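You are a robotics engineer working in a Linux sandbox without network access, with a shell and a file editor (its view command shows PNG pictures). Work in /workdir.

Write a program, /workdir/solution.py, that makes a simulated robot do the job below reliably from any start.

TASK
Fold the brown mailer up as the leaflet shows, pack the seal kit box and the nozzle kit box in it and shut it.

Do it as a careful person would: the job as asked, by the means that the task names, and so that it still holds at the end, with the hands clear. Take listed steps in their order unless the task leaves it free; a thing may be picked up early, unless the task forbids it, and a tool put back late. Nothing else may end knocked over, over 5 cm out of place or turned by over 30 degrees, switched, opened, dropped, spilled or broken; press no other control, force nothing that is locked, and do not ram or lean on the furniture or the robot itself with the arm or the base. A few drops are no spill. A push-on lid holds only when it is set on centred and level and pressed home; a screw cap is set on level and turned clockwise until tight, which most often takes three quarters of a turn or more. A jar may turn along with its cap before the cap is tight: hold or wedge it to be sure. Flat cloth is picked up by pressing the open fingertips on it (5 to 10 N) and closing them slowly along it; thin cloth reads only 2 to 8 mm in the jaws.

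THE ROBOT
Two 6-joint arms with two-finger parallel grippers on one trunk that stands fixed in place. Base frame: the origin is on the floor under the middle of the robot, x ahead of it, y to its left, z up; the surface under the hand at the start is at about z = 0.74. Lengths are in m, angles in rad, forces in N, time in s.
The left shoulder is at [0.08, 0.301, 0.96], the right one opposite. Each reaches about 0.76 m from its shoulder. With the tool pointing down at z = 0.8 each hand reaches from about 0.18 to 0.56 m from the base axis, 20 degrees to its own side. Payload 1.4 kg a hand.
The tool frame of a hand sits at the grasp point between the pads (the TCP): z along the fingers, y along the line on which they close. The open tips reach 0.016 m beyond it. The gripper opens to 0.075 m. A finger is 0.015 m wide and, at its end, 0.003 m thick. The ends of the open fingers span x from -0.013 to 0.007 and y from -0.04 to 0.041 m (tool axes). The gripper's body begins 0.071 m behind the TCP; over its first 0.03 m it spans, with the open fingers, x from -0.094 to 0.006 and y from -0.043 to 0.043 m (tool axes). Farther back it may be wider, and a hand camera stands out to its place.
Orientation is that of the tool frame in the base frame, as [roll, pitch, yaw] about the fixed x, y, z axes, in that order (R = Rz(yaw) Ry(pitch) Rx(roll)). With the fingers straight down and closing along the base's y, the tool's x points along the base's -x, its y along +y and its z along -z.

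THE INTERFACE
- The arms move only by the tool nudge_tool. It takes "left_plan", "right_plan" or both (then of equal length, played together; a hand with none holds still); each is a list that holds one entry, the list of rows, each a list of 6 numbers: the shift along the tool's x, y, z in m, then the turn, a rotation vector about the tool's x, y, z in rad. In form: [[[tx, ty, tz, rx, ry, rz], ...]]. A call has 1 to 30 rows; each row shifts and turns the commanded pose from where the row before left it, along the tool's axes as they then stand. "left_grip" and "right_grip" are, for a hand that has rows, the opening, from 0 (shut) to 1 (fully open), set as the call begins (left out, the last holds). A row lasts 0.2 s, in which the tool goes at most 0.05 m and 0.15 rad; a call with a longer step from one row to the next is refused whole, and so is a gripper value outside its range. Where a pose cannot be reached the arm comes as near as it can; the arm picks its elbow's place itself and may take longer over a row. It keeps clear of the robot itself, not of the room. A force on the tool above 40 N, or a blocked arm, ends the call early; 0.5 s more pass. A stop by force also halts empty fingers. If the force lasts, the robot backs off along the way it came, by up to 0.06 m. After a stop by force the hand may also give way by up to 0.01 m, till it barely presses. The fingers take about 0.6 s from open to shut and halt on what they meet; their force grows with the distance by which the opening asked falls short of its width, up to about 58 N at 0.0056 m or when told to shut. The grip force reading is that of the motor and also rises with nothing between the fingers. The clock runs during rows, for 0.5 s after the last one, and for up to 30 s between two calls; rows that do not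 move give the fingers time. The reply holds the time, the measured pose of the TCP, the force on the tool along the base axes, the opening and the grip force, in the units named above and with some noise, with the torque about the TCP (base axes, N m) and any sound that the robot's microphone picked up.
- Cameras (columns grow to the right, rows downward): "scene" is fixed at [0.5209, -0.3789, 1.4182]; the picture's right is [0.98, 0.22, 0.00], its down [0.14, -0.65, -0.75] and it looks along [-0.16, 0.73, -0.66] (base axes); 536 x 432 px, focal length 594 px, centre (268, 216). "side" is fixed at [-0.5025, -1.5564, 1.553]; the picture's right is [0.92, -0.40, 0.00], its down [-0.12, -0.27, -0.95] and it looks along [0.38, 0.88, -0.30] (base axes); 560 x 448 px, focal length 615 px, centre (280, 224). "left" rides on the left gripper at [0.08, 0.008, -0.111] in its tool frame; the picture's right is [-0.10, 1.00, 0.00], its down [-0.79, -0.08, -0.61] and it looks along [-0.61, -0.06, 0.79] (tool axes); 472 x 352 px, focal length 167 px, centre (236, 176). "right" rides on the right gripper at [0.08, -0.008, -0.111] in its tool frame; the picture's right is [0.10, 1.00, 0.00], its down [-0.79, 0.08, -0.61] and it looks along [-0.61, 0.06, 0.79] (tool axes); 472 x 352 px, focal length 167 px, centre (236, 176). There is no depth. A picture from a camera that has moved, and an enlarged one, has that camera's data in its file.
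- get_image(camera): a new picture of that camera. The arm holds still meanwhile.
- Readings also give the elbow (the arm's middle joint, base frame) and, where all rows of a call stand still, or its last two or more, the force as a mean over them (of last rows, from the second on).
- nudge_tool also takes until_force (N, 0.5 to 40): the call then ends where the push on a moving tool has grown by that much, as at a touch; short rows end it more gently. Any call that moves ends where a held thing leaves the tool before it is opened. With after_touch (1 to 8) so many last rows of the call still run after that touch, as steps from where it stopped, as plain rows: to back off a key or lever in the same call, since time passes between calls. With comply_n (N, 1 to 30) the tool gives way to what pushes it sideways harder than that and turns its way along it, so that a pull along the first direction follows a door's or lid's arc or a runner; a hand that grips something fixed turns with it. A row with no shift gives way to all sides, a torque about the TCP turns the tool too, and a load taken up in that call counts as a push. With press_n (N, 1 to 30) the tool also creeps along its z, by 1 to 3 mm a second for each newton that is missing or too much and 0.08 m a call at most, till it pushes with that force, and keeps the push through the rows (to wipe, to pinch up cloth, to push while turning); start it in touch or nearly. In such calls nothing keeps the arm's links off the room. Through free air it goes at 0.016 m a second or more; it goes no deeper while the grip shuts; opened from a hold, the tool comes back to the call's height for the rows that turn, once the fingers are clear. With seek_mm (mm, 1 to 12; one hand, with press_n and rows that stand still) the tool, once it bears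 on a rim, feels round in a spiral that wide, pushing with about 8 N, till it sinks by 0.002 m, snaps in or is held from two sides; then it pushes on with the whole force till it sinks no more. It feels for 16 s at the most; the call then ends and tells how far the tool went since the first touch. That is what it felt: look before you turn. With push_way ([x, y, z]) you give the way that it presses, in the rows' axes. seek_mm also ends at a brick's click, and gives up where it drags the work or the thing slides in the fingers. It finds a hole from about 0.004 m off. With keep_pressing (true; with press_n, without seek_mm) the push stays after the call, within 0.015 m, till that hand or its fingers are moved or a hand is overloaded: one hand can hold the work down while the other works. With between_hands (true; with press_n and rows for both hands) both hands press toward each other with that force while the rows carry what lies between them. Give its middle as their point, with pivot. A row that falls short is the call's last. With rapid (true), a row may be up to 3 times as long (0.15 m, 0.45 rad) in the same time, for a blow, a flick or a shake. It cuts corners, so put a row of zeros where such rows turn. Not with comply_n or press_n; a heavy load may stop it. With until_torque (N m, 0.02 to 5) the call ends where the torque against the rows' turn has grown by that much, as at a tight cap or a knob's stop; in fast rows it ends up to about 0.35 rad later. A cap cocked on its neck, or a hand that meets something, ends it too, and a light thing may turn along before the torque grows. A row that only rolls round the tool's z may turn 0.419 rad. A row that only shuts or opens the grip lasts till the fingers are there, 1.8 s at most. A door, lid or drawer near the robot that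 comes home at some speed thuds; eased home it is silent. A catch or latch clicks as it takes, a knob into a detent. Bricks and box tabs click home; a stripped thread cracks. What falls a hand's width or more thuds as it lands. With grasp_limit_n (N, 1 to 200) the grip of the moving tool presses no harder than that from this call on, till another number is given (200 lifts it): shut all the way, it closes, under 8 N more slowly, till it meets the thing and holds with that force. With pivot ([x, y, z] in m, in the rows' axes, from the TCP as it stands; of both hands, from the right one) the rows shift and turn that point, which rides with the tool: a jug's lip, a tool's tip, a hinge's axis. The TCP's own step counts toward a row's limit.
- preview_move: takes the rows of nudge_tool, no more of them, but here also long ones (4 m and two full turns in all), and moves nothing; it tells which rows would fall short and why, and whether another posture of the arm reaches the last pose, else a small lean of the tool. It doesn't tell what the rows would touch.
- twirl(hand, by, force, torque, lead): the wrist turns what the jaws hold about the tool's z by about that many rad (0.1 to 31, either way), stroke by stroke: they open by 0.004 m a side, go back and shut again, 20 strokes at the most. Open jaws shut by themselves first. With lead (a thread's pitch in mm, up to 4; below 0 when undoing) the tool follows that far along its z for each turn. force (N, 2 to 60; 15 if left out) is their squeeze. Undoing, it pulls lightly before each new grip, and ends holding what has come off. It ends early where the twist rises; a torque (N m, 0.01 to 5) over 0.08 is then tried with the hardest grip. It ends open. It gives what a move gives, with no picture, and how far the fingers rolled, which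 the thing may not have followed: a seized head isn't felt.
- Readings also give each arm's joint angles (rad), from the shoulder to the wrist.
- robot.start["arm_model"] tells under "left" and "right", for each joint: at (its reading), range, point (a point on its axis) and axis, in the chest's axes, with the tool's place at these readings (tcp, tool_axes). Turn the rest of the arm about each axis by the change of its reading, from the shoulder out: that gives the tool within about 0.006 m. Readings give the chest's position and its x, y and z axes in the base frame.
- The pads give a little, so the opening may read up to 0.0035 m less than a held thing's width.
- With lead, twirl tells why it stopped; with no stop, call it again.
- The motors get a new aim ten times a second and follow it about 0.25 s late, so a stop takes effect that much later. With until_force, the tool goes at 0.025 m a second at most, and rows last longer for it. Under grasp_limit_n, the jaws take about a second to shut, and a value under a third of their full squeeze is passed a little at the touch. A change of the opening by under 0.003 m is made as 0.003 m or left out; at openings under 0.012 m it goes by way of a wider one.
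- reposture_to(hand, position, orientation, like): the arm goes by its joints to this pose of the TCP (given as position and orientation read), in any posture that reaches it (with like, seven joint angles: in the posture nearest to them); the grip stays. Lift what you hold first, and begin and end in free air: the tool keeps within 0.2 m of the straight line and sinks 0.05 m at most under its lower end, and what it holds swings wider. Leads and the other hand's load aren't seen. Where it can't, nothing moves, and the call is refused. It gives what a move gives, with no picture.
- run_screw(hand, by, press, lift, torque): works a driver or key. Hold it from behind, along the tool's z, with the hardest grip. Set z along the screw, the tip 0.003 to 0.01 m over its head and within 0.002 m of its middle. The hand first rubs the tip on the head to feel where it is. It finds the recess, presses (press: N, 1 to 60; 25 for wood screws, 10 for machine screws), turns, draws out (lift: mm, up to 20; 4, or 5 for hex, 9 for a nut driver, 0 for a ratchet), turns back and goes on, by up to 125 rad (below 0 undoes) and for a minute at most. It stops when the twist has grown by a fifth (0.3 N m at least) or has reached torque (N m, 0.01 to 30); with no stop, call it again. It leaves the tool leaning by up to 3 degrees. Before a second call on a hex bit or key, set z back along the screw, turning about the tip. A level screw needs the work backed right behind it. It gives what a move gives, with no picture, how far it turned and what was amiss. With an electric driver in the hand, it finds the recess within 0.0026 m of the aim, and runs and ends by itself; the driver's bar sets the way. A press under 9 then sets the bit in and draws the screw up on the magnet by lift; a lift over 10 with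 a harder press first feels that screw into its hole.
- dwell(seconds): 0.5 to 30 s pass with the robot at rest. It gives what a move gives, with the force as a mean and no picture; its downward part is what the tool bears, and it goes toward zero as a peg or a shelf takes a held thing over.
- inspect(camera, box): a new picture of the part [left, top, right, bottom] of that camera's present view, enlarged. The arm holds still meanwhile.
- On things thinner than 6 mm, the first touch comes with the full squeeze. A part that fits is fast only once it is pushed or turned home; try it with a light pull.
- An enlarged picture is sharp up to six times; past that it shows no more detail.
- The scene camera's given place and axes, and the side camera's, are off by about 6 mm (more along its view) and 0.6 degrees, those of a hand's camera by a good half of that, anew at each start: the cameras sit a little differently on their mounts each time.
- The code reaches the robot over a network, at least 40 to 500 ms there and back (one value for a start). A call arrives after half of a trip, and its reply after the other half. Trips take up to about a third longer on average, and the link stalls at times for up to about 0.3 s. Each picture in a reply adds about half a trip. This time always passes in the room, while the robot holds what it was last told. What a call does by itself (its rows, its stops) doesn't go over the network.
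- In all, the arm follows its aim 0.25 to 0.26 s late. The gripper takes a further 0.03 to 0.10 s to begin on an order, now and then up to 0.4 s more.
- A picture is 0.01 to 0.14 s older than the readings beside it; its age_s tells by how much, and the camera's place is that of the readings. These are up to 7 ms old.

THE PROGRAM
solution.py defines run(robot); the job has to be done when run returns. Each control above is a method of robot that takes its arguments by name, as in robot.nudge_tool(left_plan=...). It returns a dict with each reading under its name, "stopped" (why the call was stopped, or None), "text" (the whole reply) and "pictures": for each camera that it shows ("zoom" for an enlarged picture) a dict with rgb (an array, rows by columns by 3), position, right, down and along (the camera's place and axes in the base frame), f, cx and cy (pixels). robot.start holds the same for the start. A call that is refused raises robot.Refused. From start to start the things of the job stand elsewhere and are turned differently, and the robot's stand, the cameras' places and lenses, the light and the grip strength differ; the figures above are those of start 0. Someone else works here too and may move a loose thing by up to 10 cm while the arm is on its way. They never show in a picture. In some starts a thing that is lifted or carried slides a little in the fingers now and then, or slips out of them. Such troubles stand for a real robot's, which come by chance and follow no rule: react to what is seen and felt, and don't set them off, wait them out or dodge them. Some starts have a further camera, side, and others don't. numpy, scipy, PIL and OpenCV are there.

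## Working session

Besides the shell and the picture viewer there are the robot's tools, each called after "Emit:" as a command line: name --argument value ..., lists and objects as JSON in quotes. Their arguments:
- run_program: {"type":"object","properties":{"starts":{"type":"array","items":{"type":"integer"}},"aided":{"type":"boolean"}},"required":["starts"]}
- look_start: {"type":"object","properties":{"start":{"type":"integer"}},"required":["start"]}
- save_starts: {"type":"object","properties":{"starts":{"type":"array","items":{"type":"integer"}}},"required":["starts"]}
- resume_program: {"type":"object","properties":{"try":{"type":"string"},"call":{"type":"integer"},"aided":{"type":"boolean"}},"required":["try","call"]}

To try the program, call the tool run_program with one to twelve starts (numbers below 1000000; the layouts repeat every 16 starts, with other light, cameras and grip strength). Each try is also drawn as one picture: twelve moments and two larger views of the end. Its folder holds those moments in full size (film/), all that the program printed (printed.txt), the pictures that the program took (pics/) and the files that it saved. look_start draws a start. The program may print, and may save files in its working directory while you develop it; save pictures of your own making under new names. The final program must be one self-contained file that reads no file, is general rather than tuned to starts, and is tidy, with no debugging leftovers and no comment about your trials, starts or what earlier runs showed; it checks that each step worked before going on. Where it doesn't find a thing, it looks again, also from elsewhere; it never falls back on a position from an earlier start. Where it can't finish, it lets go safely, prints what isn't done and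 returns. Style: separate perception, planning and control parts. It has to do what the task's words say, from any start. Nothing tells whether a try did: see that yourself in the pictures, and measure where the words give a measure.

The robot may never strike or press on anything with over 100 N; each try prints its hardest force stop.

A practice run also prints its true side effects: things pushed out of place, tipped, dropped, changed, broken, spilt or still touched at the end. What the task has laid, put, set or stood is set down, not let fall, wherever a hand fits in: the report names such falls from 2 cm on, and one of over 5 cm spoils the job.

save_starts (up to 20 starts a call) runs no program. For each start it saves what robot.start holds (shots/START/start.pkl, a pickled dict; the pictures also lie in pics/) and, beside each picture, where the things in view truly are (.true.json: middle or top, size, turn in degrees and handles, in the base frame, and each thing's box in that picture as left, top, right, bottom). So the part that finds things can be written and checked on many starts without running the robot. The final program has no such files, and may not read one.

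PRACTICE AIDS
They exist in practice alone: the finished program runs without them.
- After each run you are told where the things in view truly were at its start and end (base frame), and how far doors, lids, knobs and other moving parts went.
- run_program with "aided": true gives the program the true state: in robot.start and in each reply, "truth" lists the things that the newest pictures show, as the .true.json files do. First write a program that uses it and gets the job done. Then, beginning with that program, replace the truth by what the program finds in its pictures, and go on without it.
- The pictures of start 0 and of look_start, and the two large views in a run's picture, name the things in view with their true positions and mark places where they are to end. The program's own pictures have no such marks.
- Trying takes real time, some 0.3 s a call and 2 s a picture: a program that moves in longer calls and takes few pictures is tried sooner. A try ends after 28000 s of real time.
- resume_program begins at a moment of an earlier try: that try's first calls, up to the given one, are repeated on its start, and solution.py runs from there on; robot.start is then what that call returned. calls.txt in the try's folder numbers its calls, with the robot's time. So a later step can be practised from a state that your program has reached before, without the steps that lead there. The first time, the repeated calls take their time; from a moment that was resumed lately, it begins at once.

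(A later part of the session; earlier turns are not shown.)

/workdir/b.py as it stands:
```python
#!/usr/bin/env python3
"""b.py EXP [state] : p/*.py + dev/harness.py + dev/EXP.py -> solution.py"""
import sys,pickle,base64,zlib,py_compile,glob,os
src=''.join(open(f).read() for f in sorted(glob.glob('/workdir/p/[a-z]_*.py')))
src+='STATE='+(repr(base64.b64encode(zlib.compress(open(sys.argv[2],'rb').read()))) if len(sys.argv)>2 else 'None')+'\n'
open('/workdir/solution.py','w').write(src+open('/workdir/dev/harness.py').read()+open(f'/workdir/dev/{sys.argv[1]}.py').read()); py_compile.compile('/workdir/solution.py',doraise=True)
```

```bash
cd /workdir && cat p/j_job.py p/i_hands.py
```

```text
# ======================================================================================
# The job
# ======================================================================================

def stages(kits):
    """The steps in their order, in groups that can be made without moving the mailer."""
    seal, nozzle = kits
    ears = [Ear(name + " ear") for name in ("left back", "right back", "right front", "left front")]
    return [[Roll("front", WALL_HEIGHT, (-60, -40, 40, 60))],
            [Roll("tuck", TUCK_END - TUCK_Y, (-35, 0, 35)), Hoist(), Crease("front"), Crease("back")],
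            ears + [Rock("left"), Rock("right"), Stand(), Wrap("left"), Seat("left"), Wrap("right"), Seat("right")],
            [Drag(seal)], [Pack(seal, 0)], [Drag(nozzle)], [Pack(nozzle, seal.size[2])],
            [Wing("left wing"), Wing("right wing")], [Tuck()]]


class Job:
    ATTEMPTS = 6

    def __init__(self, robot):
        self.arms = Arms(robot)
        self.eyes, self.kits = Eyes(self.arms), kit_boxes()
        self.scene = Scene(None, dict.fromkeys(CREASES, 0.0), None)
        self.hands = Hands(self.arms, self.eyes, self.scene)

    def sight(self, hand):
        """Looks at the flat blank to learn where a hand truly is. Gives the view, if it served."""
        model = self.arms.models[hand]
        view = self.eyes.view(hand, self.scene.points(), (15, 4) if len(model.sightings) < 3 else (8, 1.5))
        if not locate_camera(view, self.scene.mailer):
            log('  sight', hand, 'failed', locate_camera.fit.count, locate_camera.fit.agreement)  #D
            return []
        self.arms.calibrate(hand, model.sightings + [(self.arms.joints(hand), view.camera)])
        return [view]

    def find_blank(self):
        """Finds the flat blank from where the cameras are, and makes a first, wary map of the table."""
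        arms, eyes, scene = self.arms, self.eyes, self.scene
        views = {name: eyes.view(name, None, (15, 4) if name in HANDS else (10, 1.5)) for name in ("scene",) + HANDS}
        blank, score = find_blank([views["scene"]])
        if score < .6:
            blank, score = find_blank(views.values())
        located = [name for name, view in views.items() if locate_camera(view, blank)]
        eyes.scene_camera = views["scene"].camera
        for hand in HANDS:
            arms.calibrate(hand, [(arms.joints(hand), views[hand].camera)] if hand in located else [])
        rough = Ground.around(*bare_table(views.values(), blank, [], Ground.CELL))
        under_arms = np.any([Ground.within(np.vstack(arms.points(hand)), 40) for hand in HANDS], 0)
        scene.mailer, scene.bare = blank, Ground(np.clip(rough.heights, 35, np.where(under_arms, 110, 300)), rough.table)
        log('blank', xyw(blank), score, located)  #D
        return bool(located)

    def calibrate(self):
        """Looks at the blank from all round with each hand. Gives the views if they agree with each other."""
        arms, eyes, scene, views = self.arms, self.eyes, self.scene, []
        for hand in HANDS:
            self.hands.park(OTHER[hand])
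            for number, tool in enumerate(survey_poses(hand, arms.models[hand].mount, self.hands.router(hand), scene.mailer, 7)):
                try:
                    arms.travel(hand, tool, FULL_OPENING, scene)
                except Trouble:
                    continue
                views += self.sight(hand) + ([eyes.view(hand)] if number % 3 == 2 else [])
        self.hands.park_both()
        close, last = eyes.view("scene", scene.points(), (10, 1.5)), self.sight("left") + self.sight("right")
        log('residuals', *[model.misfits for model in arms.models.values()], len(last))  #D
        steady = all(len(model.misfits) > 5 and np.median(model.misfits) < 2.5 for model in arms.models.values())
        if not (steady and last and locate_camera(close, scene.mailer)):
            return None
        eyes.scene_camera = close.camera
        return views + self.views()

    def survey(self):
        """Finds the flat blank, calibrates the cameras and the arms on it, finds the kit boxes and maps the table."""
        arms, eyes, scene = self.arms, self.eyes, self.scene
        for _ in range(4):
            views = self.find_blank() and self.calibrate()
            if views:
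                break
            self.hands.park_both()
        else:
            raise Trouble("the flat mailer is not in sight")
        change = frame_error(arms.models)
        eyes.scene_camera, scene.mailer = change @ eyes.scene_camera, change @ scene.mailer
        for view in views:
            view.camera = change @ view.camera
        for hand, model in arms.models.items():
            arms.calibrate(hand, [(q, change @ camera) for q, camera in model.sightings])
        for kit in self.kits:
            self.find_kit(kit, views)
        dump(views, blank=scene.mailer, kits=[kit.place for kit in self.kits])  #D
        scene.bare, scene.kits = Ground.around(*bare_table(views, scene.mailer, self.kits, Ground.CELL)), list(self.kits)

    def views(self, points=None):
        return [self.eyes.view(name, points) for name in ("scene",) + HANDS]

    def close_views(self, kit, place):
        points = apply(place, kit.corners * 1.4)
        return [self.eyes.view(name, points) for name in self.eyes.facing(points)]

    def spot(self, kit, place, views=None):
        """Looks closely for a kit box near this pose. Tells whether it is there."""
        views = views or self.close_views(kit, place)
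        found = fit_kit(kit, views, place)
        dump(views, kit=kit.name, place=place, found=found)  #D
        kit.place = kit.place if found is None else found
        return found is not None

    def views_from_elsewhere(self, place):
        """Pictures of the table round a place, from one pose of a hand after another."""
        for hand in sorted(HANDS, key=lambda hand: np.linalg.norm(SHOULDER[hand] - place_of(place))):
            self.hands.park(OTHER[hand])
            for tool in survey_poses(hand, self.arms.models[hand].mount, self.hands.router(hand), place, 3):
                self.arms.travel(hand, tool, FULL_OPENING, self.scene)
                yield [self.eyes.view(hand), self.eyes.view("scene")]

    def find_kit(self, kit, views):
        """Finds a kit box on the table, in these pictures or else from elsewhere."""
        for views in itertools.chain([views], self.views_from_elsewhere(self.scene.mailer if kit.place is None else kit.place)):
            if any(self.spot(kit, place) for place in kit_candidates(kit, views)):
                return
        raise Trouble(f"the {kit.name} is not in sight")

    def find_mailer(self, guesses, loose):
        """Finds how the mailer lies and how far its creases are bent, near these guesses or else farther off."""
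        scene = self.scene
        for attempt in range(4):
            self.hands.park_both()
            views = self.views(np.vstack([apply(mailer, card_points(angles)) for mailer, angles in guesses[:2]]))
            fit, shapes = fit_mailer(views, guesses, loose), [angles for _, angles in guesses]
            report(self, views, guesses, loose, fit)  #D
            if fit.agreement > (.78 if attempt else .88) and fit.count > 120:
                scene.mailer, scene.angles = fit.mailer, fit.angles | dict.fromkeys(locked(fit.angles), 90.0)
                return
            if fit.agreement < .6:
                views = self.views()
                fits = [fit_mailer(views, [(place, angles) for angles in shapes], loose) for place in search_mailer(views, shapes[0], scene.mailer)]
                fit = max(fits, key=lambda fit: fit.agreement)
            scene.mailer, guesses = fit.mailer, [(fit.mailer, angles) for angles in shapes + [fit.angles]]
            loose = [name for name in CREASES if name in loose or attempt and name not in locked(fit.angles)]
        raise Trouble("the mailer is not in sight")

    def look(self, step, before):
        """Finds what has come of a step that was begun with the mailer at `before`."""
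        scene, states = self.scene, [step.angles, *step.options[0].states, {**step.angles, **step.outcome()}]
        guesses = [(scene.mailer, scene.angles)] + [(before @ state.get("place", np.eye(4)), state) for state in states]
        self.find_mailer(guesses, [name for name in CREASES if np.ptp([state[name] for state in states]) > 10])
        if isinstance(step, (Drag, Pack)) and not self.spot(step.kit, step.kit.place):
            self.find_kit(step.kit, self.views())
        scene.kits = [kit for kit in self.kits if kit in scene.kits and kit is not getattr(step, "kit", None) or not kit.lies_in(scene.mailer)]

    def check(self, hand, kit=None):
        """With a hand poised, makes sure that the mailer, or else this kit box, is where it was when the step was planned."""
        scene = self.scene
        if kit:
            planned, views = kit.place, self.close_views(kit, kit.place)
            seen = self.spot(kit, planned, views)
            if carry_length(planned, kit.place) > 20 or not seen and kit_gone(kit, views):
                raise Trouble(f"the {kit.name} has been moved")
            return
        views = [self.eyes.view(name, scene.points()) for name in ("scene", OTHER[hand])]
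        fit = CardFit(views, scene.mailer, scene.angles, (20, 5)).refine((8, 5, 4, 3))
        if fit.agreement < .85 or carry_length(fit.mailer, scene.mailer) > 3: log('   check', fit.agreement, fit.count, xyw(inverse(scene.mailer) @ fit.mailer))  #D
        if fit.agreement < .6 or carry_length(fit.mailer, scene.mailer) > 7:
            dump(views, guesses=[(scene.mailer, scene.angles)], loose=[])  #D
            raise Trouble("the mailer has been moved")

    def attempt(self, step, choice):
        """Makes a step and looks at what came of it. Tells whether it went as planned."""
        log('STEP', step.name, choice.hand, f'{choice.cost:.1f}', *[f'{k}={np.round(v, 1)}' for k, v in choice.notes.items() if np.ndim(v) < 2])  #D
        before = self.scene.mailer
        try:
            self.hands.make(step, choice, self.check)
            made = True
        except Trouble as trouble:
            print(f"{step.name}: {trouble}")
            log('TROUBLE', trouble); self.hands.note('trouble')  #D
            self.hands.let_go()
            made = False
        self.look(step, before)
        return made

    def move_mailer(self, goal):
        """Slides the mailer to a place, with a new grip as often as it takes."""
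        scene = self.scene
        if goal is not scene.mailer: log('MOVE', xyw(scene.mailer), xyw(goal))  #D
        for _ in range(8):
            way = find_slide(scene, goal) if carry_length(scene.mailer, goal) > 14 else None
            if way is None:
                return
            leads = ((Lead if has_handle(scene) else Shove)(inverse(scene.mailer) @ way[:count], angles=dict(scene.angles)) for count in (15, 12, 9, 6, 4))
            lead, choice = next(((lead, choice) for lead in leads if (choice := lead.choose(scene)) and choice.cost < 4), (None, None))
            if not lead:
                raise Trouble("no arm can move the mailer")
            self.attempt(lead, choice)

    def make_room(self, steps, stay):
        """Moves the mailer to where as many as possible of these steps can be made."""
        steps = in_turn(steps, dict(self.scene.angles))
        for count in sorted({len(steps), (len(steps) + 1) // 2, 1}, reverse=True):
            place = find_place(steps[:count], self.scene, stay)
            if place is not None:
                return self.move_mailer(place)
        raise Trouble("there is no room for it")

    def work(self, stage):
        scene, placed = self.scene, False
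        for number, step in enumerate(stage):
            made = step.SHOWS
            for attempt in itertools.count():
                if made and step.done(scene):
                    break
                if attempt == self.ATTEMPTS:
                    raise Trouble(f"{step.name} did not work")
                choice = placed and (step := replace(step, angles=dict(scene.angles))).choose(scene)
                if not choice:
                    self.make_room(stage[number:], stay=not placed)
                    choice, placed = (step := replace(step, angles=dict(scene.angles))).choose(scene), True
                if choice:
                    made = self.attempt(step, choice) or step.SHOWS
            self.passed(step)  #D


class Hands:
    """Makes the strokes that have been planned. Each begins with the hand at its first station."""
    SETTING_TIME = 10       # a crease that is held bent for so long springs back less

    def __init__(self, arms, eyes, scene):
        self.arms, self.eyes, self.scene = arms, eyes, scene
        self.lookouts = {}

    def router(self, hand, avoid=None):
        other = self.arms.points(OTHER[hand])
        return Router(hand, FULL_OPENING, self.scene, [np.vstack(both) for both in zip(other, avoid)] if avoid else other)

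    def park(self, hand, avoid=None):
        """Takes a hand out of the way, to where its camera sees the mailer. `avoid` is where the other arm is to go."""
        arms, router = self.arms, self.router(hand, avoid)
        place, tool = self.lookouts.get(hand, (None, None))
        if place is None or carry_length(place, self.scene.mailer) > 45 or router.clearance(solve(hand, tool[None]))[0] < 20:
            tool = lookout(hand, arms.models[hand].mount, router, self.scene.points(), place_of(self.eyes.scene_camera))
            self.lookouts[hand] = self.scene.mailer, tool
        if max(apart(arms.last[hand].tool, tool)) > 3:
            arms.travel(hand, tool, arms.opening(hand), self.scene)

    def park_both(self):
        for hand in sorted(HANDS, key=lambda hand: -self.arms.tool(hand)[2, 3]):
            self.park(hand)

    def clear_for(self, hand, strokes):
        """Parks the other hand clear of a stroke, and of the card as the stroke moves it."""
        on_hand, on_arm = swept_points(strokes, hand, self.scene.mailer)
        card = np.vstack([card_points(state)[::12] for state in strokes.states])
        self.park(OTHER[hand], (np.vstack([on_hand[::3], apply(self.scene.mailer, card)]), on_arm[::3]))

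    def approach(self, hand, strokes):
        self.arms.travel(hand, self.scene.mailer @ strokes.tools[0, 0], strokes.openings[0, 0], self.scene)

    @staticmethod
    def poised(hold, tool):
        """Where a holding hand comes from and goes back to."""
        return pose(10 * Z) @ tool if "at" in hold.notes else tool @ pose(-40 * Z)

    def approach_hold(self, hand, hold):
        self.arms.travel(hand, self.poised(hold, self.scene.mailer @ hold.tools[0, 0]), hold.openings[0, 0], self.scene)

    def hold(self, hand, hold, press):
        """Presses the card down with the fingertips, or takes it by the front wall."""
        arms, tool = self.arms, self.scene.mailer @ hold.tools[0, 0]
        if "at" in hold.notes:
            arms.move({hand: [Way(tool, at=hold.notes["at"][0]), Way(tool, -press * Z, hold.notes["at"][0])]}, step=5)
        else:
            arms.move({hand: [Way(tool)]})
            self.pinch(hand, "the front wall")
            arms.move({hand: [Way(tool, -8 * Z)]})

    def release(self, hand, hold):
        arms, tool = self.arms, self.scene.mailer @ hold.tools[0, 0]
        arms.move({hand: [Way(tool)]}, rest=1)
        if "at" not in hold.notes:
            arms.grip(hand, hold.openings[0, 0])
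        arms.move({hand: [Way(self.poised(hold, tool))]})

    def pinch(self, hand, what, force=40):
        self.arms.grip(hand, 0, force, rest=5)
        if self.arms.opening(hand) < .8:
            raise Trouble(f"{what} is not in the {hand} hand")

    def let_go(self):
        """Stops pressing and holding, and draws each hand that is near the card back and up."""
        arms = self.arms
        arms.move({hand: [Way(arms.tool(hand))] for hand in HANDS}, rest=2)
        for hand in HANDS:
            if arms.grips[hand] < arms.opening(hand) - .8:
                arms.grip(hand, min(arms.opening(hand) + 18, FULL_OPENING))
        for hand in sorted(HANDS, key=lambda hand: -arms.tool(hand)[2, 3]):
            tools = arms.tool(hand) @ pose(np.outer(range(0, 71, 10), -Z))
            tools = np.concatenate([tools, pose(np.outer(np.arange(0, TABLE_Z + 140 - tools[-1, 2, 3], 10), Z)) @ tools[-1]])
            q = solve(hand, tools)
            gaps = np.minimum(arm_gap(arm_parts(hand, q, FULL_OPENING), arms.points(OTHER[hand])), 1000 * (joint_margin(q) - .04))
            count = np.argmin(np.r_[gaps >= min(gaps[0], 10) - 3, False])
            if np.linalg.norm(self.scene.points() - place_of(tools[0]), axis=1).min() < 80:
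                arms.move({hand: [Way(tool) for tool in tools[:count]]}, step=11)

    def roll(self, roll, choice, squeeze=9, press=22):
        arms, mailer, hand, notes = self.arms, self.scene.mailer, choice.hand, choice.notes

        def way(lean, opening, height=0.0, force=press, pull=0.0):
            tool, pin = roll.tool(notes, lean, opening, height)
            return Way(mailer @ tool, -force * Z - pull * mailer[:3, :3] @ PANELS[roll.flap].out, pin)

        arms.move({hand: [way(-3.5, FULL_OPENING, 12, 0)]})
        for _ in range(6):
            flat = roll.rest < 8
            leans = (-3.5, 0, 3, 6, 10, 18, 26, 34) if flat else np.linspace(0, notes["lean"], 7)
            arms.move({hand: [way(leans[0], FULL_OPENING, force=0), way(leans[0], FULL_OPENING)]}, step=5)
            ways = [way(lean, roll.opening(lean, roll.carried(lean)) - 3, pull=3) for lean in leans]
            arms.move({hand: ways[:1]}, rest=5, openings={hand: roll.length - 15 if flat else 0}, grasp_limit_n=squeeze)
            w0 = arms.opening(hand)  #D
            arms.move({hand: ways[1:]}, swing=2.5 if flat else 4.5, rest=1)
            self.note(f'rest {roll.rest:.0f} w0 {w0:.1f} w {arms.opening(hand):.1f}')  #D
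            bend = roll.carried(leans[-1]) if arms.opening(hand) > roll.length - 12.5 or not flat else 0
            if bend - leans[-1] > 40:
                arms.move({hand: [way(notes["lean"], BOARD, force=.7 * press)]}, step=10, rest=2, grasp_limit_n=2 * squeeze)
                bend = roll.END if arms.opening(hand) < 20 else bend
            if bend >= roll.END:
                arms.wait(self.SETTING_TIME)
            arms.move({hand: [way(leans[-1] * .9, FULL_OPENING, 0, press / 2)]}, step=15, rest=1, openings={hand: FULL_OPENING},
                      grasp_limit_n=200)
            arms.move({hand: [way(leans[-1] * .6, FULL_OPENING, 0, 4), way(leans[-1] * .3, FULL_OPENING, 6, 0)]})
            if bend >= roll.END:
                return
            if not bend:
                break
            roll = roll.raised(max(roll.rest, .85 * sprung_back(bend)))
        raise Trouble(f"the {roll.flap} flap did not come up")

    def hoist(self, hoist, choice):
        arms, mailer, hand, notes = self.arms, self.scene.mailer, choice.hand, choice.notes
        ways = [Way(mailer @ hoist.tool(notes, station), mailer[:3, :3] @ hoist.force(station), (TUCK_END - TUCK_Y - hoist.DEPTH) * Z)
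                for station in hoist.stations(notes["lean"])]
        arms.move({hand: ways[:1]})
        self.pinch(hand, "the tuck flap", 200)
        arms.move({hand: ways[1:hoist.FARTHEST + 1]}, step=10, swing=5, rest=2)
        self.note('farthest')  #D
        arms.wait(self.SETTING_TIME)
        arms.move({hand: ways[hoist.FARTHEST + 1:]}, step=10, swing=5, rest=1)
        self.leave(choice)

    def leave(self, choice):
        """Opens the hand and takes it to the last station."""
        self.arms.grip(choice.hand, choice.stroke.openings[0, -1])
        self.arms.move({choice.hand: [Way(self.scene.mailer @ choice.stroke.tools[0, -1])]})

    def sweep(self, sweep, choice):
        arms, mailer, hand, notes = self.arms, self.scene.mailer, choice.hand, choice.notes

        def way(angle, gap=0.0):
            return Way(mailer @ sweep.tool(notes, angle, gap), mailer[:3, :3] @ sweep.force(notes, angle))

        arms.move({hand: [way(angle) for angle in np.linspace(sweep.angles[sweep.flap], sweep.END + sweep.BEYOND, 13)]}, step=5)
        if sweep.PRESS:
            down = unit(mailer[:3, :3] @ sweep.normal(sweep.END) - 3 * Z)
            arms.move({hand: [Way(way(sweep.END + 8).tool, sweep.PRESS * down)]}, rest=4)
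            arms.move({hand: [Way(way(sweep.END).tool, .6 * sweep.PRESS * down)]})
        arms.wait(self.SETTING_TIME)
        self.note('held')  #D
        back = np.linspace(sweep.END, sprung_back(sweep.END), 4)
        arms.move({hand: [Way(way(angle).tool) for angle in back] + [Way(way(back[-1], 8).tool)]}, step=5)

    def lead(self, lead, choice):
        arms, hand, (_, grip, *way, upright, _) = self.arms, choice.hand, self.scene.mailer @ choice.stroke.tools[0]
        arms.move({hand: [Way(grip)]})
        self.pinch(hand, "the front wall")
        for part in np.array_split(way, 2):
            arms.move({hand: [Way(tool) for tool in part]}, step=10, swing=4, rest=3)
            self.note('part')  #D
        arms.move({hand: [Way(upright, -3 * Z)]}, swing=4, rest=3)
        arms.move({hand: [Way(upright)]})
        self.leave(choice)
        self.scene.mailer = self.scene.mailer @ lead.places[-1]

    def stand(self, _, choice):
        arms, hand, (_, grip, half, upright, _) = self.arms, choice.hand, self.scene.mailer @ choice.stroke.tools[0]
        arms.move({hand: [Way(grip)]})
        self.pinch(hand, "the ear")
        arms.move({hand: [Way(tool, -4 * Z) for tool in (grip, half, upright)]}, swing=4, rest=5)
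        self.note('upright')  #D
        arms.move({hand: [Way(upright)]})
        self.leave(choice)

    def wrap(self, wrap, choice):
        arms, mailer, hand, notes = self.arms, self.scene.mailer, choice.hand, choice.notes
        arms.clicks, lead = 0, np.zeros(3)
        arms.move({hand: [Way(mailer @ choice.stroke.tools[0, 1])]})
        for station in wrap.stations():
            tool, opening = wrap.tool(notes, station)
            arms.move({hand: [Way(mailer @ pose(lead) @ tool, mailer[:3, :3] @ wrap.force(station))]}, step=9, rest=int(station[1] > 100),
                      openings={hand: opening}, grasp_limit_n=200)
            if station[1] > 0:
                lead = np.clip(lead + (0, .4, .6) * place_of(tool - inverse(mailer) @ arms.tool(hand)), -25, 25)
            if station[1] in (55, 120, 160): self.note(f'{station[1]} lead {lead[1:]}')  #D
        arms.grip(hand, 0, 25)
        self.note('pinched')  #D
        self.scene.angles.update(wrap.state(wrap.stations()[-1]))

    def lock(self, wrap, choice):
        """With the side wall still pinched, rolls the hand inward until the tab clicks into its slot."""
        arms, mailer, hand = self.arms, self.scene.mailer, choice.hand
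        self.park(OTHER[hand])
        pinch = inverse(mailer) @ arms.tool(hand)
        for angle, moment in ((0, 0), (3, 800), (6, 1400), (9, 1600), (12, 1700), (15, 1800), (18, 1900)):
            if not arms.clicks:
                twist = -SIDES[wrap.side] * moment * mailer[:3, 1]
                arms.move({hand: [Way(mailer @ wrap.rolled(pinch, angle), -10 * Z, moment=twist)]}, swing=2, rest=2)
        self.note(f'clicks {arms.clicks}')  #D
        arms.move({hand: [Way(arms.tool(hand))]}, rest=2, openings={hand: arms.opening(hand) + 14}, grasp_limit_n=200)
        arms.move({hand: [Way(arms.last[hand].tool @ pose(-85 * Z))]})

    def press(self, _, choice, force=16):
        above, *way = self.scene.mailer @ choice.stroke.tools[0]
        arms, hand, at = self.arms, choice.hand, choice.notes["at"]
        arms.move({hand: [Way(way[0], at=at), Way(way[0], -force * Z, at)]}, step=5, rest=5)
        self.note('pressed')  #D
        arms.move({hand: [Way(way[0]), Way(above)]})

    def slide(self, choice, force=7):
        """Presses the fingertips down at the second station and draws along what they press on. Gives the shift."""
        arms, hand, at, (_, *way, away) = self.arms, choice.hand, choice.notes["at"], self.scene.mailer @ choice.stroke.tools[0]
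        shift = place_of(way[-1] - way[0])
        arms.move({hand: [Way(way[0], at=at), Way(way[0], -force * Z, at)]}, step=5, rest=2)
        self.note('pressed')  #D
        arms.move({hand: [Way(tool, force * (.4 * unit(shift) - Z), at) for tool in way]}, step=8, rest=2)
        self.note('dragged')  #D
        arms.move({hand: [Way(way[-1]), Way(away)]})
        return pose(shift)

    def drag(self, drag, choice):
        drag.kit.place = self.slide(choice) @ drag.kit.place

    def shove(self, _, choice):
        self.scene.mailer = self.slide(choice) @ self.scene.mailer

    def tuck(self, tuck, choice):
        arms, mailer, hand, sag = self.arms, self.scene.mailer, choice.hand, 0.0
        for station in tuck.stations():
            tool, opening, at = tuck.tool(choice.notes, station)
            force = mailer[:3, :3] @ (0, station[4], -station[5])
            arms.move({hand: [Way(pose(sag * Z) @ mailer @ tool, force, at)]}, step=7, swing=5, rest=1, openings={hand: opening}, grasp_limit_n=200)
            sag = np.clip(sag + .5 * (apply(mailer @ tool, at) - apply(arms.tool(hand), at))[2], -6, 6 if station[0] < 55 else 2)
            self.note(str(np.round(station[:2])))  #D
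        arms.move({hand: [Way(mailer @ tool, -12 * Z, at)]})
        arms.wait(self.SETTING_TIME)
        arms.move({hand: [Way(mailer @ tool), Way(mailer @ choice.stroke.tools[0, -1])]})

    def pack(self, pack, choice, check):
        arms, hand, kit, scene = self.arms, choice.hand, pack.kit, self.scene
        grasp, (over, placed) = kit.place @ choice.notes["grasp"], scene.mailer @ choice.stroke.tools[0, 2:4]

        def held():
            return abs(arms.opening(hand) - kit.size[1]) < 6

        def carry(tool):
            arms.travel(hand, tool, kit.size[1], scene.without(kit), (Solid([kit.corners], 8, 2, 30), inverse(choice.notes["grasp"])))
            if not held():
                raise Trouble(f"the {kit.name} has slipped out of the hand")

        def set_down(tool, opening):
            arms.move({hand: [Way(pose(20 * Z) @ tool), Way(tool, -2 * Z)]}, step=6, rest=2)
            self.note('placed')  #D
            if (arms.tool(hand) - tool)[2, 3] > 17:
                raise Trouble(f"the {kit.name} has met something on its way down")
            arms.move({hand: [Way(tool)]}, rest=3, openings={hand: opening})
            kit.place = tool @ inverse(choice.notes["grasp"])

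        arms.move({hand: [Way(pose(25 * Z) @ grasp), Way(grasp)]}, rest=1)
        arms.grip(hand, 0, 20, rest=6)
        self.note('grasped')  #D
        if not held():
            raise Trouble(f"the {kit.name} is not in the hand")
        try:
            arms.move({hand: [Way(pose(30 * Z) @ grasp)]}, rest=3)
            carry(over)
            self.note('over')  #D
            check(hand)
            set_down(placed, choice.stroke.openings[0, 4])
        except Trouble:
            if held():
                carry(pose(30 * Z) @ grasp)
                set_down(grasp, FULL_OPENING)
            raise
        arms.move({hand: [Way(pose(20 * Z) @ placed), Way(over)]})

    def make(self, step, choice, check):
        """Makes a step. `check` is given the first hand to arrive, just before it touches anything."""
        hand, other = choice.hand, OTHER[choice.hand]
        strokes = {Roll: self.roll, Hoist: self.hoist, Sweep: self.sweep, Shove: self.shove, Lead: self.lead, Stand: self.stand, Wrap: self.wrap,
                   Seat: self.press, Drag: self.drag, Pack: partial(self.pack, check=check), Tuck: self.tuck}
        if choice.hold:
            self.clear_for(other, choice.hold)
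            self.approach_hold(other, choice.hold)
            check(other)
            self.hold(other, choice.hold, step.PINNED)
            self.approach(hand, choice.stroke)
        else:
            self.clear_for(hand, choice.stroke)
            self.approach(hand, choice.stroke)
            check(hand, getattr(step, "kit", None))
        next(stroke for kind, stroke in strokes.items() if isinstance(step, kind))(step, choice)
        if choice.hold:
            self.release(other, choice.hold)
        if isinstance(step, Wrap):
            self.lock(step, choice)
        self.scene.angles.update(step.outcome())
```

View /workdir/runs/079_start21/film.png

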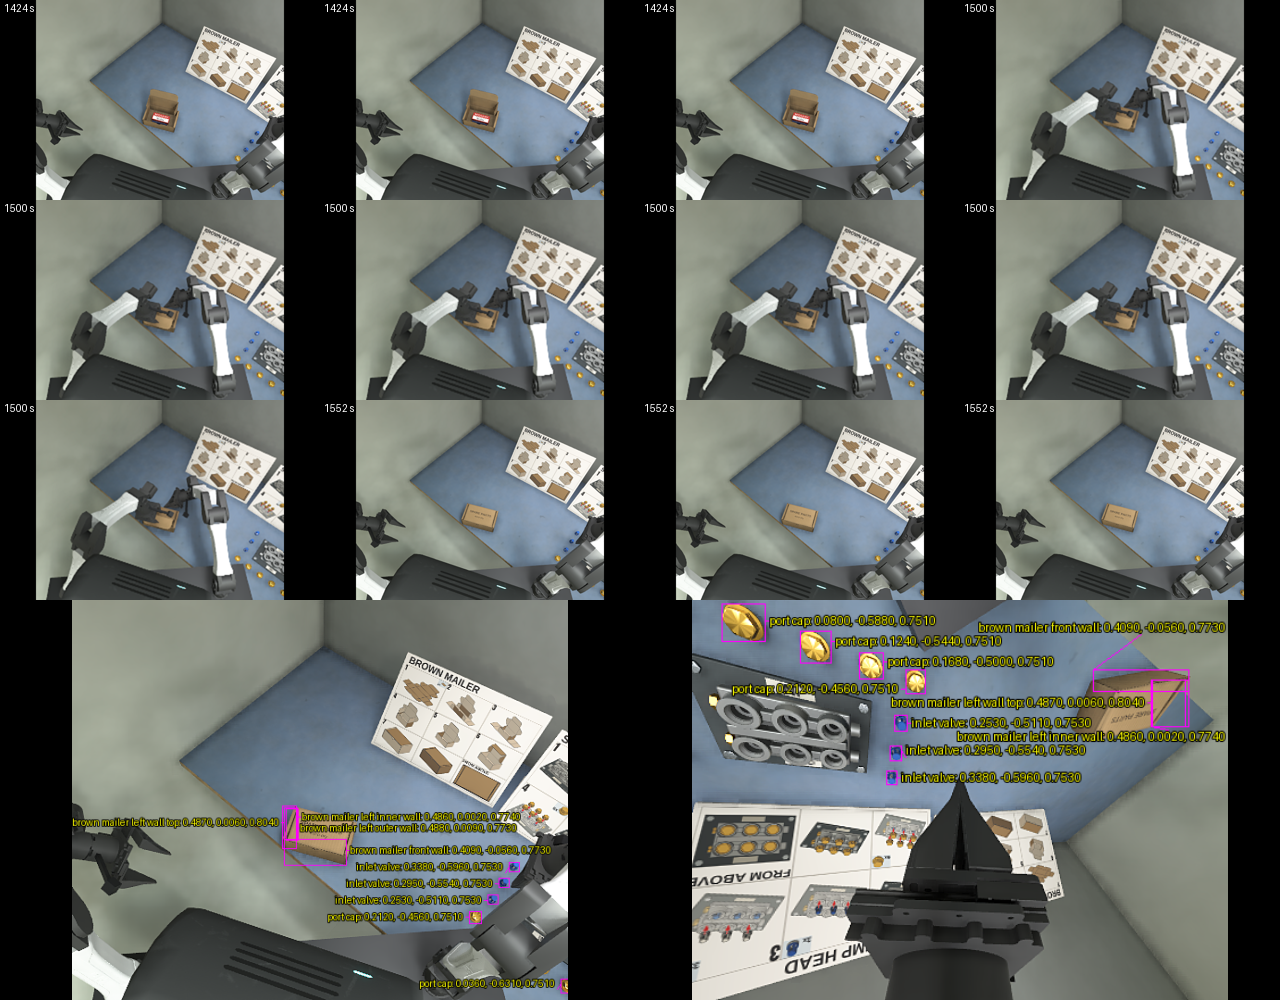

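```bash
cd /workdir && cp -r p w/p_ctx13 && cat dev/harness.py dev/all.py lg.sh && ./b.py all && tail -5 solution.py
```

```text
# ---------------- development harness ----------------
import pickle,base64,zlib,time,traceback
np.set_printoptions(precision=1,suppress=True,linewidth=200,legacy='1.25')
LOG=open('log.txt','w')
def log(*a): print(*[round(float(x),2) if isinstance(x,(float,np.floating)) else x for x in a],file=LOG,flush=True)
TNAME={'front wall':'front','back wall':'back','lid':'lid','tuck flap':'tuck'}
for _s in SIDES: TNAME.update({f'{_s} front ear':f'{_s} front ear',f'{_s} back ear':f'{_s} back ear',f'{_s} outer wall':f'{_s} outer',f'{_s} wall top':f'{_s} top',f'{_s} inner wall':f'{_s} inner',f'{_s} lid wing':f'{_s} wing'})
def short(n): return ''.join(w[0] for w in n.split()) if ' ' in n else n
def xyw(M): return np.r_[place_of(M)[:2],yaw_of(M)]
class Dev:
    T=np.eye(4); n=0; k=0; things={}; tilt=0; cams={}; truth=[]; aided=False; watch=(); step=None; passed=0; looks=0; angles={}; dry=False; t0=time.time(); use_truth=True; stop=99
_call=Arms.call
def call(self,name,**kw):
    r=_call(self,name,**kw); Dev.n+=1
    if r['pictures'] if 'pictures' in r else False: Dev.truth=Dev.truth+r.get('truth',[])
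    extra=[l for l in r['text'].split('\n') if not l.startswith(('time','left_','right_','chest','stops so')) and 'joints allow' not in l]
    if extra and name in('nudge_tool','dwell'): log('   !',Dev.n,' | '.join(extra)[:200])
    return r
Arms.call=call
def absorb(truth,scene):
    pts={};M=None
    for t in truth:
        n=t['name']
        if n=='brown mailer': M=t
        elif n[13:] in TNAME: p=TNAME[n[13:]]; scene.angles[p]=t['now']; pts[p]=np.array(t['pivot'])*1000
        elif 'mailer' not in n and 'centre' in t: Dev.things[n if 'kit' in n else n+str(np.round(t['centre'][:2],2))]=t
    Dev.seen=set(pts)
    if M is None: return
    def known(p): return p=='floor' or p in pts and known(PANELS[p].parent)
    pts=[(p,v) for p,v in pts.items() if known(p) and 'ear' not in p and 'wing' not in p]
    P=panel_poses(scene.angles); Dev.tilt=M['tilt']
    A=np.array([[0,0,0]]+[apply(P[p],PANELS[p].pivot) for p,_ in pts]); B=np.array([np.array(M['centre'])*1000]+[b for _,b in pts])
    x=least_squares(lambda x:np.r_[(apply(on_table(*x),A)-B)[:,:2].ravel(),wrap(x[2]-M['yaw'])],[*B[0,:2],M['yaw']],loss='soft_l1').x
    scene.mailer=Dev.T@on_table(*x)
def true_kit(n):
    t=Dev.things[n]; return Dev.T@on_table(*np.array(t['centre'][:2])*1000,t['yaw'])
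def true_scene(scene):
    s=Scene(scene.mailer,dict(scene.angles),None); absorb(Dev.truth,s); return s
def changes(s,since):
    D=inverse(since.mailer)@s.mailer
    return f'dM={xyw(D)} '+(f'tilt={Dev.tilt} ' if Dev.tilt>1 else '')+' '.join(f'{short(k)}={v:.0f}' for k,v in s.angles.items() if abs(v-Dev.angles.get(k,0))>1.9)
_view=Eyes.view
def view(self,name,points=None,spread=None):
    v=_view(self,name,points,spread); v.name=name; return v
Eyes.view=view
_init=View.__init__
def vinit(self,picture,*a): _init(self,picture,*a); self.picture={k:picture[k] for k in('rgb','f','cx','cy')}
View.__init__=vinit
def dump(views,**kw):
    pickle.dump(dict(views=[({**v.picture,'rgb':cv2.imencode('.png',v.picture['rgb'])[1]},v.camera,v.spread,v.name) for v in views],**kw),open(f'look{Dev.looks:02d}.pkl','wb')); Dev.looks+=1
def report(self,views,guesses,loose,fit):
    sc=self.scene; s=Scene(fit.mailer,fit.angles,None); out=''
    if Dev.aided:
        t=true_scene(s); e=xyw(inverse(t.mailer)@s.mailer); out=f'ERR {e} '+' '.join(f'{short(k)}{v-t.angles[k]:+.0f}' for k,v in s.angles.items() if abs(v-t.angles[k])>3.5); Dev.truth=[]
    dump(views,guesses=guesses,loose=loose,step=Dev.step); Dev.tilt=0
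    log(f'   look{Dev.looks-1} [{Dev.n}] t={time.time()-Dev.t0:.0f} ag={fit.agreement:.2f}/{fit.count}',changes(s,sc),out); Dev.angles=dict(s.angles)
_views=Job.views
def views(self,points=None): Dev.truth=[]; return _views(self,points)
Job.views=views
def snap(self,lab,cams=('scene',),c=None,half=None):
    Dev.truth=[]; P=card_points(self.scene.angles); c=(P.min(0)+P.max(0))/2 if c is None else c; half=half or np.ptp(P,axis=0).max()*.6
    for cam in cams:
        if cam in HANDS: r=self.arms.call('get_image',camera=cam); im=r['pictures'][cam]['rgb']
        else:
            T,f,W,H=Dev.cams[cam]; d=apply(inverse(T)@self.scene.mailer,vec(*c)); u=vec(W,H)/2+f*d[:2]/d[2]; hw=f*half/d[2]
            r=self.arms.call('inspect',camera=cam,box=[int(max(0,u[0]-hw)),int(max(0,u[1]-hw*.8)),int(min(W,u[0]+hw)),int(min(H,u[1]+hw*.8))]); im=r['pictures']['zoom']['rgb']
        im=cv2.resize(im,(480,384),interpolation=cv2.INTER_AREA); cv2.putText(im,f'{Dev.n} {lab}',(4,18),0,.6,(255,255,0),2)
        cv2.imwrite(f's{Dev.k:03d}.png',im[...,::-1]); Dev.k+=1
def note(self,lab):
    if Dev.dry: return
    a=self.arms; Mi=inverse(self.scene.mailer); out=''
    if lab=='trouble' or any(w in Dev.step for w in Dev.watch):
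        snap(self,lab,('side',) if 'side' in Dev.cams and Dev.side else ('scene',)); out=changes(true_scene(self.scene),self.scene) if Dev.aided else ''
    log(f'   [{Dev.n}]',lab,*[f"{h[0].upper()} err{Mi[:3,:3]@place_of(a.tool(h)-a.last[h].tool)} w{a.opening(h):.1f}" for h in HANDS if max(apart(a.last[h].tool,self.lookouts[h][1]))>3],out)
Dev.side=True
Hands.note=note
_attempt=Job.attempt
def attempt(self,step,choice): Dev.step=step.name; return _attempt(self,step,choice)
Job.attempt=attempt
class Stop(Exception): pass
def passed(self,step):
    Dev.passed+=1; save(self,f'{Dev.passed:02d}')
    if Dev.passed>=Dev.stop: raise Stop()
Job.passed=passed
def save(self,name):
    a=self.arms; sc=self.scene
    pickle.dump(dict(dev={k:getattr(Dev,k) for k in('n','things','cams','T','passed','angles','aided','looks')},aim=a.aim,last={h:w.__dict__ for h,w in a.last.items()},models={h:m.__dict__ for h,m in a.models.items()},grips=a.grips,
        mailer=sc.mailer,angles=sc.angles,w={h:a.opening(h) for h in HANDS},ground=(sc.bare.heights.astype('f4'),sc.bare.table),
        kits=[(k.place,k in sc.kits) for k in self.kits],cam=self.eyes.scene_camera,lookouts=self.hands.lookouts,
        lenses={n:{**{k:p[k] for k in('f','cx','cy')},'rgb':p['rgb'].shape[:2]} for n,p in self.eyes.lenses.items()}),open(name+'.st','wb'))
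    log('   saved',name,'call',Dev.n)
def restore(robot,d):
    a=Arms.__new__(Arms); a.robot,a.reading,a.clicks,a.grips=robot,robot.start,0,d['grips']
    for k,v in d['dev'].items(): setattr(Dev,k,v)
    a.aim=d['aim']; a.last={h:Way(**w) for h,w in d['last'].items()}; a.models={}
    for h,m in d['models'].items(): a.models[h]=ArmModel(h,None); a.models[h].__dict__.update(m)
    j=Job.__new__(Job); j.arms=a; j.eyes=Eyes.__new__(Eyes); j.eyes.arms,j.eyes.scene_camera=a,d['cam']
    j.eyes.lenses={n:{**p,'rgb':np.zeros(p['rgb'],bool)} for n,p in d['lenses'].items()}
    j.kits=kit_boxes()
    for k,(p,_) in zip(j.kits,d['kits']): k.place=p
    j.scene=Scene(d['mailer'],d['angles'],Ground(*d['ground']),[k for k,(_,out) in zip(j.kits,d['kits']) if out])
    j.hands=Hands(a,j.eyes,j.scene); j.hands.lookouts=d['lookouts']
    if 'left_position' not in a.reading: a.wait(.5)
    return j
def setup(robot):
    if STATE: return restore(robot,pickle.loads(zlib.decompress(base64.b64decode(STATE))))
    j=Job(robot); t=time.time(); Dev.aided='truth' in robot.start
    Dev.cams={k:(picture_pose(p),p['f'],p['rgb'].shape[1],p['rgb'].shape[0]) for k,p in robot.start['pictures'].items() if k not in HANDS}
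    j.survey(); log('survey took',time.time()-t,'sim',j.arms.reading['time'])
    if Dev.aided:
        s=Scene(None,{},None); absorb(robot.start['truth'],s); first=s.mailer; absorb(Dev.truth[-60:],s); log('moved',xyw(s.mailer)-xyw(first))
        Dev.T=j.scene.mailer@inverse(s.mailer); log('frame',xyw(j.scene.mailer)-xyw(s.mailer))
        for k in j.kits:
            if k.name in Dev.things: e=xyw(inverse(true_kit(k.name))@k.place); log(k.name,'error',e[:2],wrap(e[2],180))
    save(j,'00')
    return j
def whole(j):
    skip=Dev.passed
    for stage in stages(j.kits):
        if skip<len(stage): j.work(stage[skip:])
        skip=max(skip-len(stage),0)
    log('FINISHED')
def run(robot):
    j=None
    try: j=setup(robot); main(j)
    except Stop: log('stopped')
    except Exception as e: log('ABORT',traceback.format_exc()[-900:] if not isinstance(e,Trouble) else e)
    log('took',time.time()-Dev.t0)
def main(j):
    Dev.watch=("drawing","packing"); whole(j)
#!/bin/bash
# lg.sh RUNDIR [width]: the log, one line a step
grep -v "saved\|residuals" $1/log.txt | awk '/^ /{printf " |%s",$0; next}{printf "\n%s",$0}' | sed -E "s/ +/ /g; s/array\(//g; s/['\{\}\)]//g; s/\[ /[/g; s/ \]/]/g; s/\.([] ,])/\1/g" | cut -c1-${2:-420}; echo
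    except Stop: log('stopped')
    except Exception as e: log('ABORT',traceback.format_exc()[-900:] if not isinstance(e,Trouble) else e)
    log('took',time.time()-Dev.t0)
def main(j):
    Dev.watch=("drawing","packing"); whole(j)
```

Emit:
run_program --starts '[32,33,34,35,36,38,39,40,41,43,46,47]' --aided true

```text
start 32: the program ran to its end; ended at 1099 s after 487 calls; force stops 0; side effects: none; picture: runs/080_start32/film.png
truly, at the start (base frame, m): brown mailer middle [0.406, 0.284, 0.741], turned -25.0 degrees; seal kit box middle [0.231, 0.576, 0.75], turned 82.0 degrees; brown mailer inside top [0.408, 0.288, 0.743], turned -25.0 degrees; nozzle kit box middle [0.239, 0.028, 0.75], turned 35.0 degrees; port cap middle [0.322, -0.073, 0.751], turned -90.0 degrees; brown mailer left inner wall middle [0.235, 0.363, 0.741], turned to -0.0 degrees (shut 90.0, open 0.0); brown mailer left wall top middle [0.266, 0.349, 0.741], turned to -0.0 degrees (shut 90.0, open 0.0); brown mailer left outer wall middle [0.297, 0.334, 0.741], turned to -0.0 degrees (shut 90.0, open 0.0); inlet valve middle [0.39, -0.083, 0.753], turned -90.0 degrees; brown mailer left back ear middle [0.343, 0.403, 0.741], turned to 0.0 degrees (shut 90.0, open 0.0); brown mailer left front ear middle [0.274, 0.255, 0.741], turned to -0.0 degrees (shut 90.0, open 0.0); port cap middle [0.322, -0.135, 0.751], turned -90.0 degrees; brown mailer front wall middle [0.372, 0.209, 0.741], turned to 0.0 degrees (shut 90.0, open 0.0); inlet valve middle [0.45, -0.083, 0.753], turned -65.0 degrees; brown mailer left lid wing middle [0.384, 0.475, 0.741], turned to 0.0 degrees (shut 90.0, open 0.0); brown mailer right front ear middle [0.47, 0.165, 0.741], turned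 to -0.0 degrees (shut 90.0, open 0.0)
truly, at the end (base frame, m): brown mailer middle [0.407, 0.237, 0.741], turned -61.0 degrees; seal kit box middle [0.231, 0.576, 0.75], turned 82.0 degrees; brown mailer inside top [0.41, 0.239, 0.743], turned -61.0 degrees; nozzle kit box middle [0.191, 0.079, 0.75], turned 32.0 degrees; brown mailer left lid wing middle [0.402, 0.348, 0.854], turned to 0.3 degrees (shut 90.0, open 0.0); inlet valve middle [0.45, -0.083, 0.753], turned -65.0 degrees; inlet valve middle [0.51, -0.083, 0.753], turned -40.0 degrees; inlet valve middle [0.39, -0.083, 0.753], turned -90.0 degrees; leaflet middle [0.709, -0.178, 0.873], turned -90.0 degrees; port cap middle [0.322, -0.197, 0.751], turned -90.0 degrees; port cap middle [0.322, -0.135, 0.751], turned -90.0 degrees; brown mailer left wall top middle [0.366, 0.312, 0.804], turned to 91.5 degrees (shut 90.0, open 0.0); port cap middle [0.322, -0.259, 0.751], turned -90.0 degrees; port cap middle [0.322, -0.073, 0.751], turned -90.0 degrees; brown mailer left back ear middle [0.392, 0.326, 0.772], turned to 89.4 degrees (shut 90.0, open 0.0); brown mailer left outer wall middle [0.364, 0.315, 0.773], turned to 89.6 degrees (shut 90.0, open 0.0)
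truly, parts that move: brown mailer left inner wall turns from 90 (shut) to 0 (open) degrees: -0 at the start, -0 to 98.9 on the way, 87.9 at the end; brown mailer left wall top turns from 90 (shut) to 0 (open) degrees: -0 at the start, -0.1 to 98.9 on the way, 91.5 at the end; brown mailer left outer wall turns from 90 (shut) to 0 (open) degrees: -0 at the start, -0.1 to 90.4 on the way, 89.6 at the end; brown mailer left back ear turns from 90 (shut) to 0 (open) degrees: 0 at the start, -11.2 to 150.9 on the way, 89.4 at the end; brown mailer left front ear turns from 90 (shut) to 0 (open) degrees: -0 at the start, -24.4 to 166.2 on the way, 89.5 at the end; brown mailer front wall turns from 90 (shut) to 0 (open) degrees: 0 at the start, 0 to 146.9 on the way, 91.2 at the end; brown mailer left lid wing turns from 90 (shut) to 0 (open) degrees: 0 at the start, 0 to 0.6 on the way, 0.3 at the end; brown mailer right front ear turns from 90 (shut) to 0 (open) degrees: -0 at the start, -24.4 to 156.2 on the way, 92.8 at the end
raising the front flap: the front flap did not come up
raising the tuck flap: the tuck flap did not come up
solution.py:1225: RuntimeWarning: Mean of empty slice.
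  crossing = MIRROR[hand] * (places[:, 1, :3] @ place_of(strokes.tools).reshape(-1, 3).mean(0))
  ret = um.true_divide(

start 33: the program ran to its end; ended at 999 s after 367 calls; force stops 1, the hardest at 40 N; side effects: none; picture: runs/080_start33/film.png
truly, at the start (base frame, m): brown mailer middle [0.417, -0.062, 0.741], turned -164.0 degrees; seal kit box middle [0.714, 0.062, 0.75], turned -158.0 degrees; brown mailer inside top [0.419, -0.066, 0.743], turned -164.0 degrees; nozzle kit box middle [0.309, -0.303, 0.75], turned -53.0 degrees; brown mailer right back ear middle [0.337, -0.171, 0.741], turned to 0.0 degrees (shut 90.0, open 0.0); brown mailer right lid wing middle [0.367, -0.248, 0.741], turned to 0.0 degrees (shut 90.0, open 0.0); brown mailer right outer wall middle [0.302, -0.096, 0.741], turned to -0.0 degrees (shut 90.0, open 0.0); brown mailer right wall top middle [0.269, -0.106, 0.741], turned to -0.0 degrees (shut 90.0, open 0.0); brown mailer back wall middle [0.441, -0.142, 0.741], turned to -0.0 degrees (shut 90.0, open 0.0); brown mailer lid middle [0.463, -0.22, 0.741], turned to -0.0 degrees (shut 90.0, open 0.0); brown mailer right inner wall middle [0.236, -0.115, 0.741], turned to -0.0 degrees (shut 90.0, open 0.0); port cap middle [0.176, -0.279, 0.751], turned -135.0 degrees; inlet valve middle [0.217, -0.334, 0.753], turned -135.0 degrees; inlet valve middle [0.26, -0.377, 0.753], turned -110.0 degrees; brown mailer tuck flap middle [0.485, -0.295, 0.741], turned to -0.0 degrees (shut 90.0, open 0.0); brown mailer right front ear middle [0.291, -0.014, 0.741], turned to -0.0 degrees (shut 90.0, open 0.0)
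truly, at the end (base frame, m): brown mailer middle [0.387, -0.009, 0.741], turned -111.0 degrees; seal kit box middle [0.714, 0.062, 0.75], turned -158.0 degrees; brown mailer inside top [0.391, -0.011, 0.743], turned -111.0 degrees; nozzle kit box middle [0.309, -0.303, 0.75], turned -53.0 degrees; inlet valve middle [0.302, -0.419, 0.753], turned -85.0 degrees; inlet valve middle [0.26, -0.377, 0.753], turned -110.0 degrees; inlet valve middle [0.217, -0.334, 0.753], turned -135.0 degrees; leaflet middle [0.375, -0.627, 0.873], turned -135.0 degrees; brown mailer left inner wall middle [0.452, 0.159, 0.782], turned to 0.7 degrees (shut 90.0, open 0.0); port cap middle [0.176, -0.279, 0.751], turned -135.0 degrees; brown mailer right inner wall middle [0.322, -0.179, 0.778], turned to 0.8 degrees (shut 90.0, open 0.0); port cap middle [0.132, -0.323, 0.751], turned -135.0 degrees; brown mailer left wall top middle [0.441, 0.13, 0.768], turned to 1.1 degrees (shut 90.0, open 0.0); brown mailer right lid wing middle [0.395, -0.12, 0.854], turned to 0.3 degrees (shut 90.0, open 0.0); brown mailer left lid wing middle [0.468, 0.067, 0.854], turned to 0.3 degrees (shut 90.0, open 0.0); brown mailer right wall top middle [0.333, -0.15, 0.765], turned to 1.2 degrees (shut 90.0, open 0.0)
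truly, parts that move: brown mailer right back ear turns from 90 (shut) to 0 (open) degrees: 0 at the start, -20.2 to 157.9 on the way, 93.5 at the end; brown mailer right lid wing turns from 90 (shut) to 0 (open) degrees: 0 at the start, 0 to 0.4 on the way, 0.3 at the end; brown mailer right outer wall turns from 90 (shut) to 0 (open) degrees: -0 at the start, -0 to 51.5 on the way, 20.6 at the end; brown mailer right wall top turns from 90 (shut) to 0 (open) degrees: -0 at the start, -0.1 to 1.7 on the way, 1.2 at the end; brown mailer back wall turns from 90 (shut) to 0 (open) degrees: -0 at the start, -0.1 to 145.1 on the way, 87.4 at the end; brown mailer lid turns from 90 (shut) to 0 (open) degrees: -0 at the start, -0.1 to 26.5 on the way, 10.5 at the end; brown mailer right inner wall turns from 90 (shut) to 0 (open) degrees: -0 at the start, -0.1 to 0.8 on the way, 0.8 at the end; brown mailer tuck flap turns from 90 (shut) to 0 (open) degrees: -0 at the start, -47 to 140.1 on the way, -0.1 at the end
raising the front flap: the front flap did not come up
raising the front flap: a move ended early: stopped in row 10 (right hand): the force on the tool passed its limit at 40 N (the readings are from after the stop); the commanded pose is now the measured one
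creasing the front wall: an arm could not follow its way
solution.py:1225: RuntimeWarning: Mean of empty slice.
  crossing = MIRROR[hand] * (places[:, 1, :3] @ place_of(strokes.tools).reshape(-1, 3).mean(0))
  ret = um.true_divide(

start 34: the program ran to its end; ended at 405 s after 187 calls; force stops 0; side effects: none; picture: runs/080_start34/film.png
truly, at the start (base frame, m): brown mailer middle [0.31, 0.203, 0.741], turned -176.0 degrees; seal kit box middle [0.425, 0.413, 0.75], turned 139.0 degrees; brown mailer inside top [0.31, 0.199, 0.743], turned -176.0 degrees; nozzle kit box middle [0.364, -0.089, 0.75], turned 3.0 degrees; brown mailer right lid wing middle [0.222, 0.032, 0.741], turned to 0.0 degrees (shut 90.0, open 0.0); brown mailer lid middle [0.322, 0.039, 0.741], turned to -0.0 degrees (shut 90.0, open 0.0); brown mailer right back ear middle [0.208, 0.114, 0.741], turned to 0.0 degrees (shut 90.0, open 0.0); brown mailer back wall middle [0.316, 0.12, 0.741], turned to -0.0 degrees (shut 90.0, open 0.0); brown mailer tuck flap middle [0.327, -0.038, 0.741], turned to -0.0 degrees (shut 90.0, open 0.0); brown mailer right outer wall middle [0.19, 0.194, 0.741], turned to -0.0 degrees (shut 90.0, open 0.0); brown mailer left lid wing middle [0.422, 0.047, 0.741], turned to 0.0 degrees (shut 90.0, open 0.0); brown mailer front wall middle [0.303, 0.286, 0.741], turned to 0.0 degrees (shut 90.0, open 0.0); brown mailer right wall top middle [0.155, 0.192, 0.741], turned to -0.0 degrees (shut 90.0, open 0.0); brown mailer left back ear middle [0.423, 0.13, 0.741], turned to 0.0 degrees (shut 90.0, open 0.0); brown mailer right front ear middle [0.196, 0.276, 0.741], turned to -0.0 degrees (shut 90.0, open 0.0); brown mailer left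 front ear middle [0.411, 0.292, 0.741], turned to -0.0 degrees (shut 90.0, open 0.0)
truly, at the end (base frame, m): brown mailer middle [0.306, 0.135, 0.742], turned -113.0 degrees; seal kit box middle [0.419, 0.415, 0.75], turned 132.0 degrees; brown mailer inside top [0.31, 0.134, 0.743], turned -113.0 degrees; nozzle kit box middle [0.364, -0.09, 0.75], turned 3.0 degrees; port cap middle [0.322, -0.235, 0.751], turned -90.0 degrees; port cap middle [0.322, -0.297, 0.751], turned -90.0 degrees; port cap middle [0.322, -0.173, 0.751], turned -90.0 degrees; port cap middle [0.322, -0.359, 0.751], turned -90.0 degrees; inlet valve middle [0.39, -0.183, 0.753], turned -90.0 degrees; port cap middle [0.322, -0.421, 0.751], turned -90.0 degrees; inlet valve middle [0.45, -0.183, 0.753], turned -65.0 degrees; brown mailer left front ear middle [0.298, 0.256, 0.771], turned to -0.1 degrees (shut 90.0, open 0.0); brown mailer left inner wall middle [0.381, 0.309, 0.742], turned to -0.0 degrees (shut 90.0, open 0.0); brown mailer left wall top middle [0.368, 0.277, 0.742], turned to -0.0 degrees (shut 90.0, open 0.0); inlet valve middle [0.51, -0.183, 0.753], turned -40.0 degrees; port cap middle [0.322, -0.483, 0.751], turned -90.0 degrees
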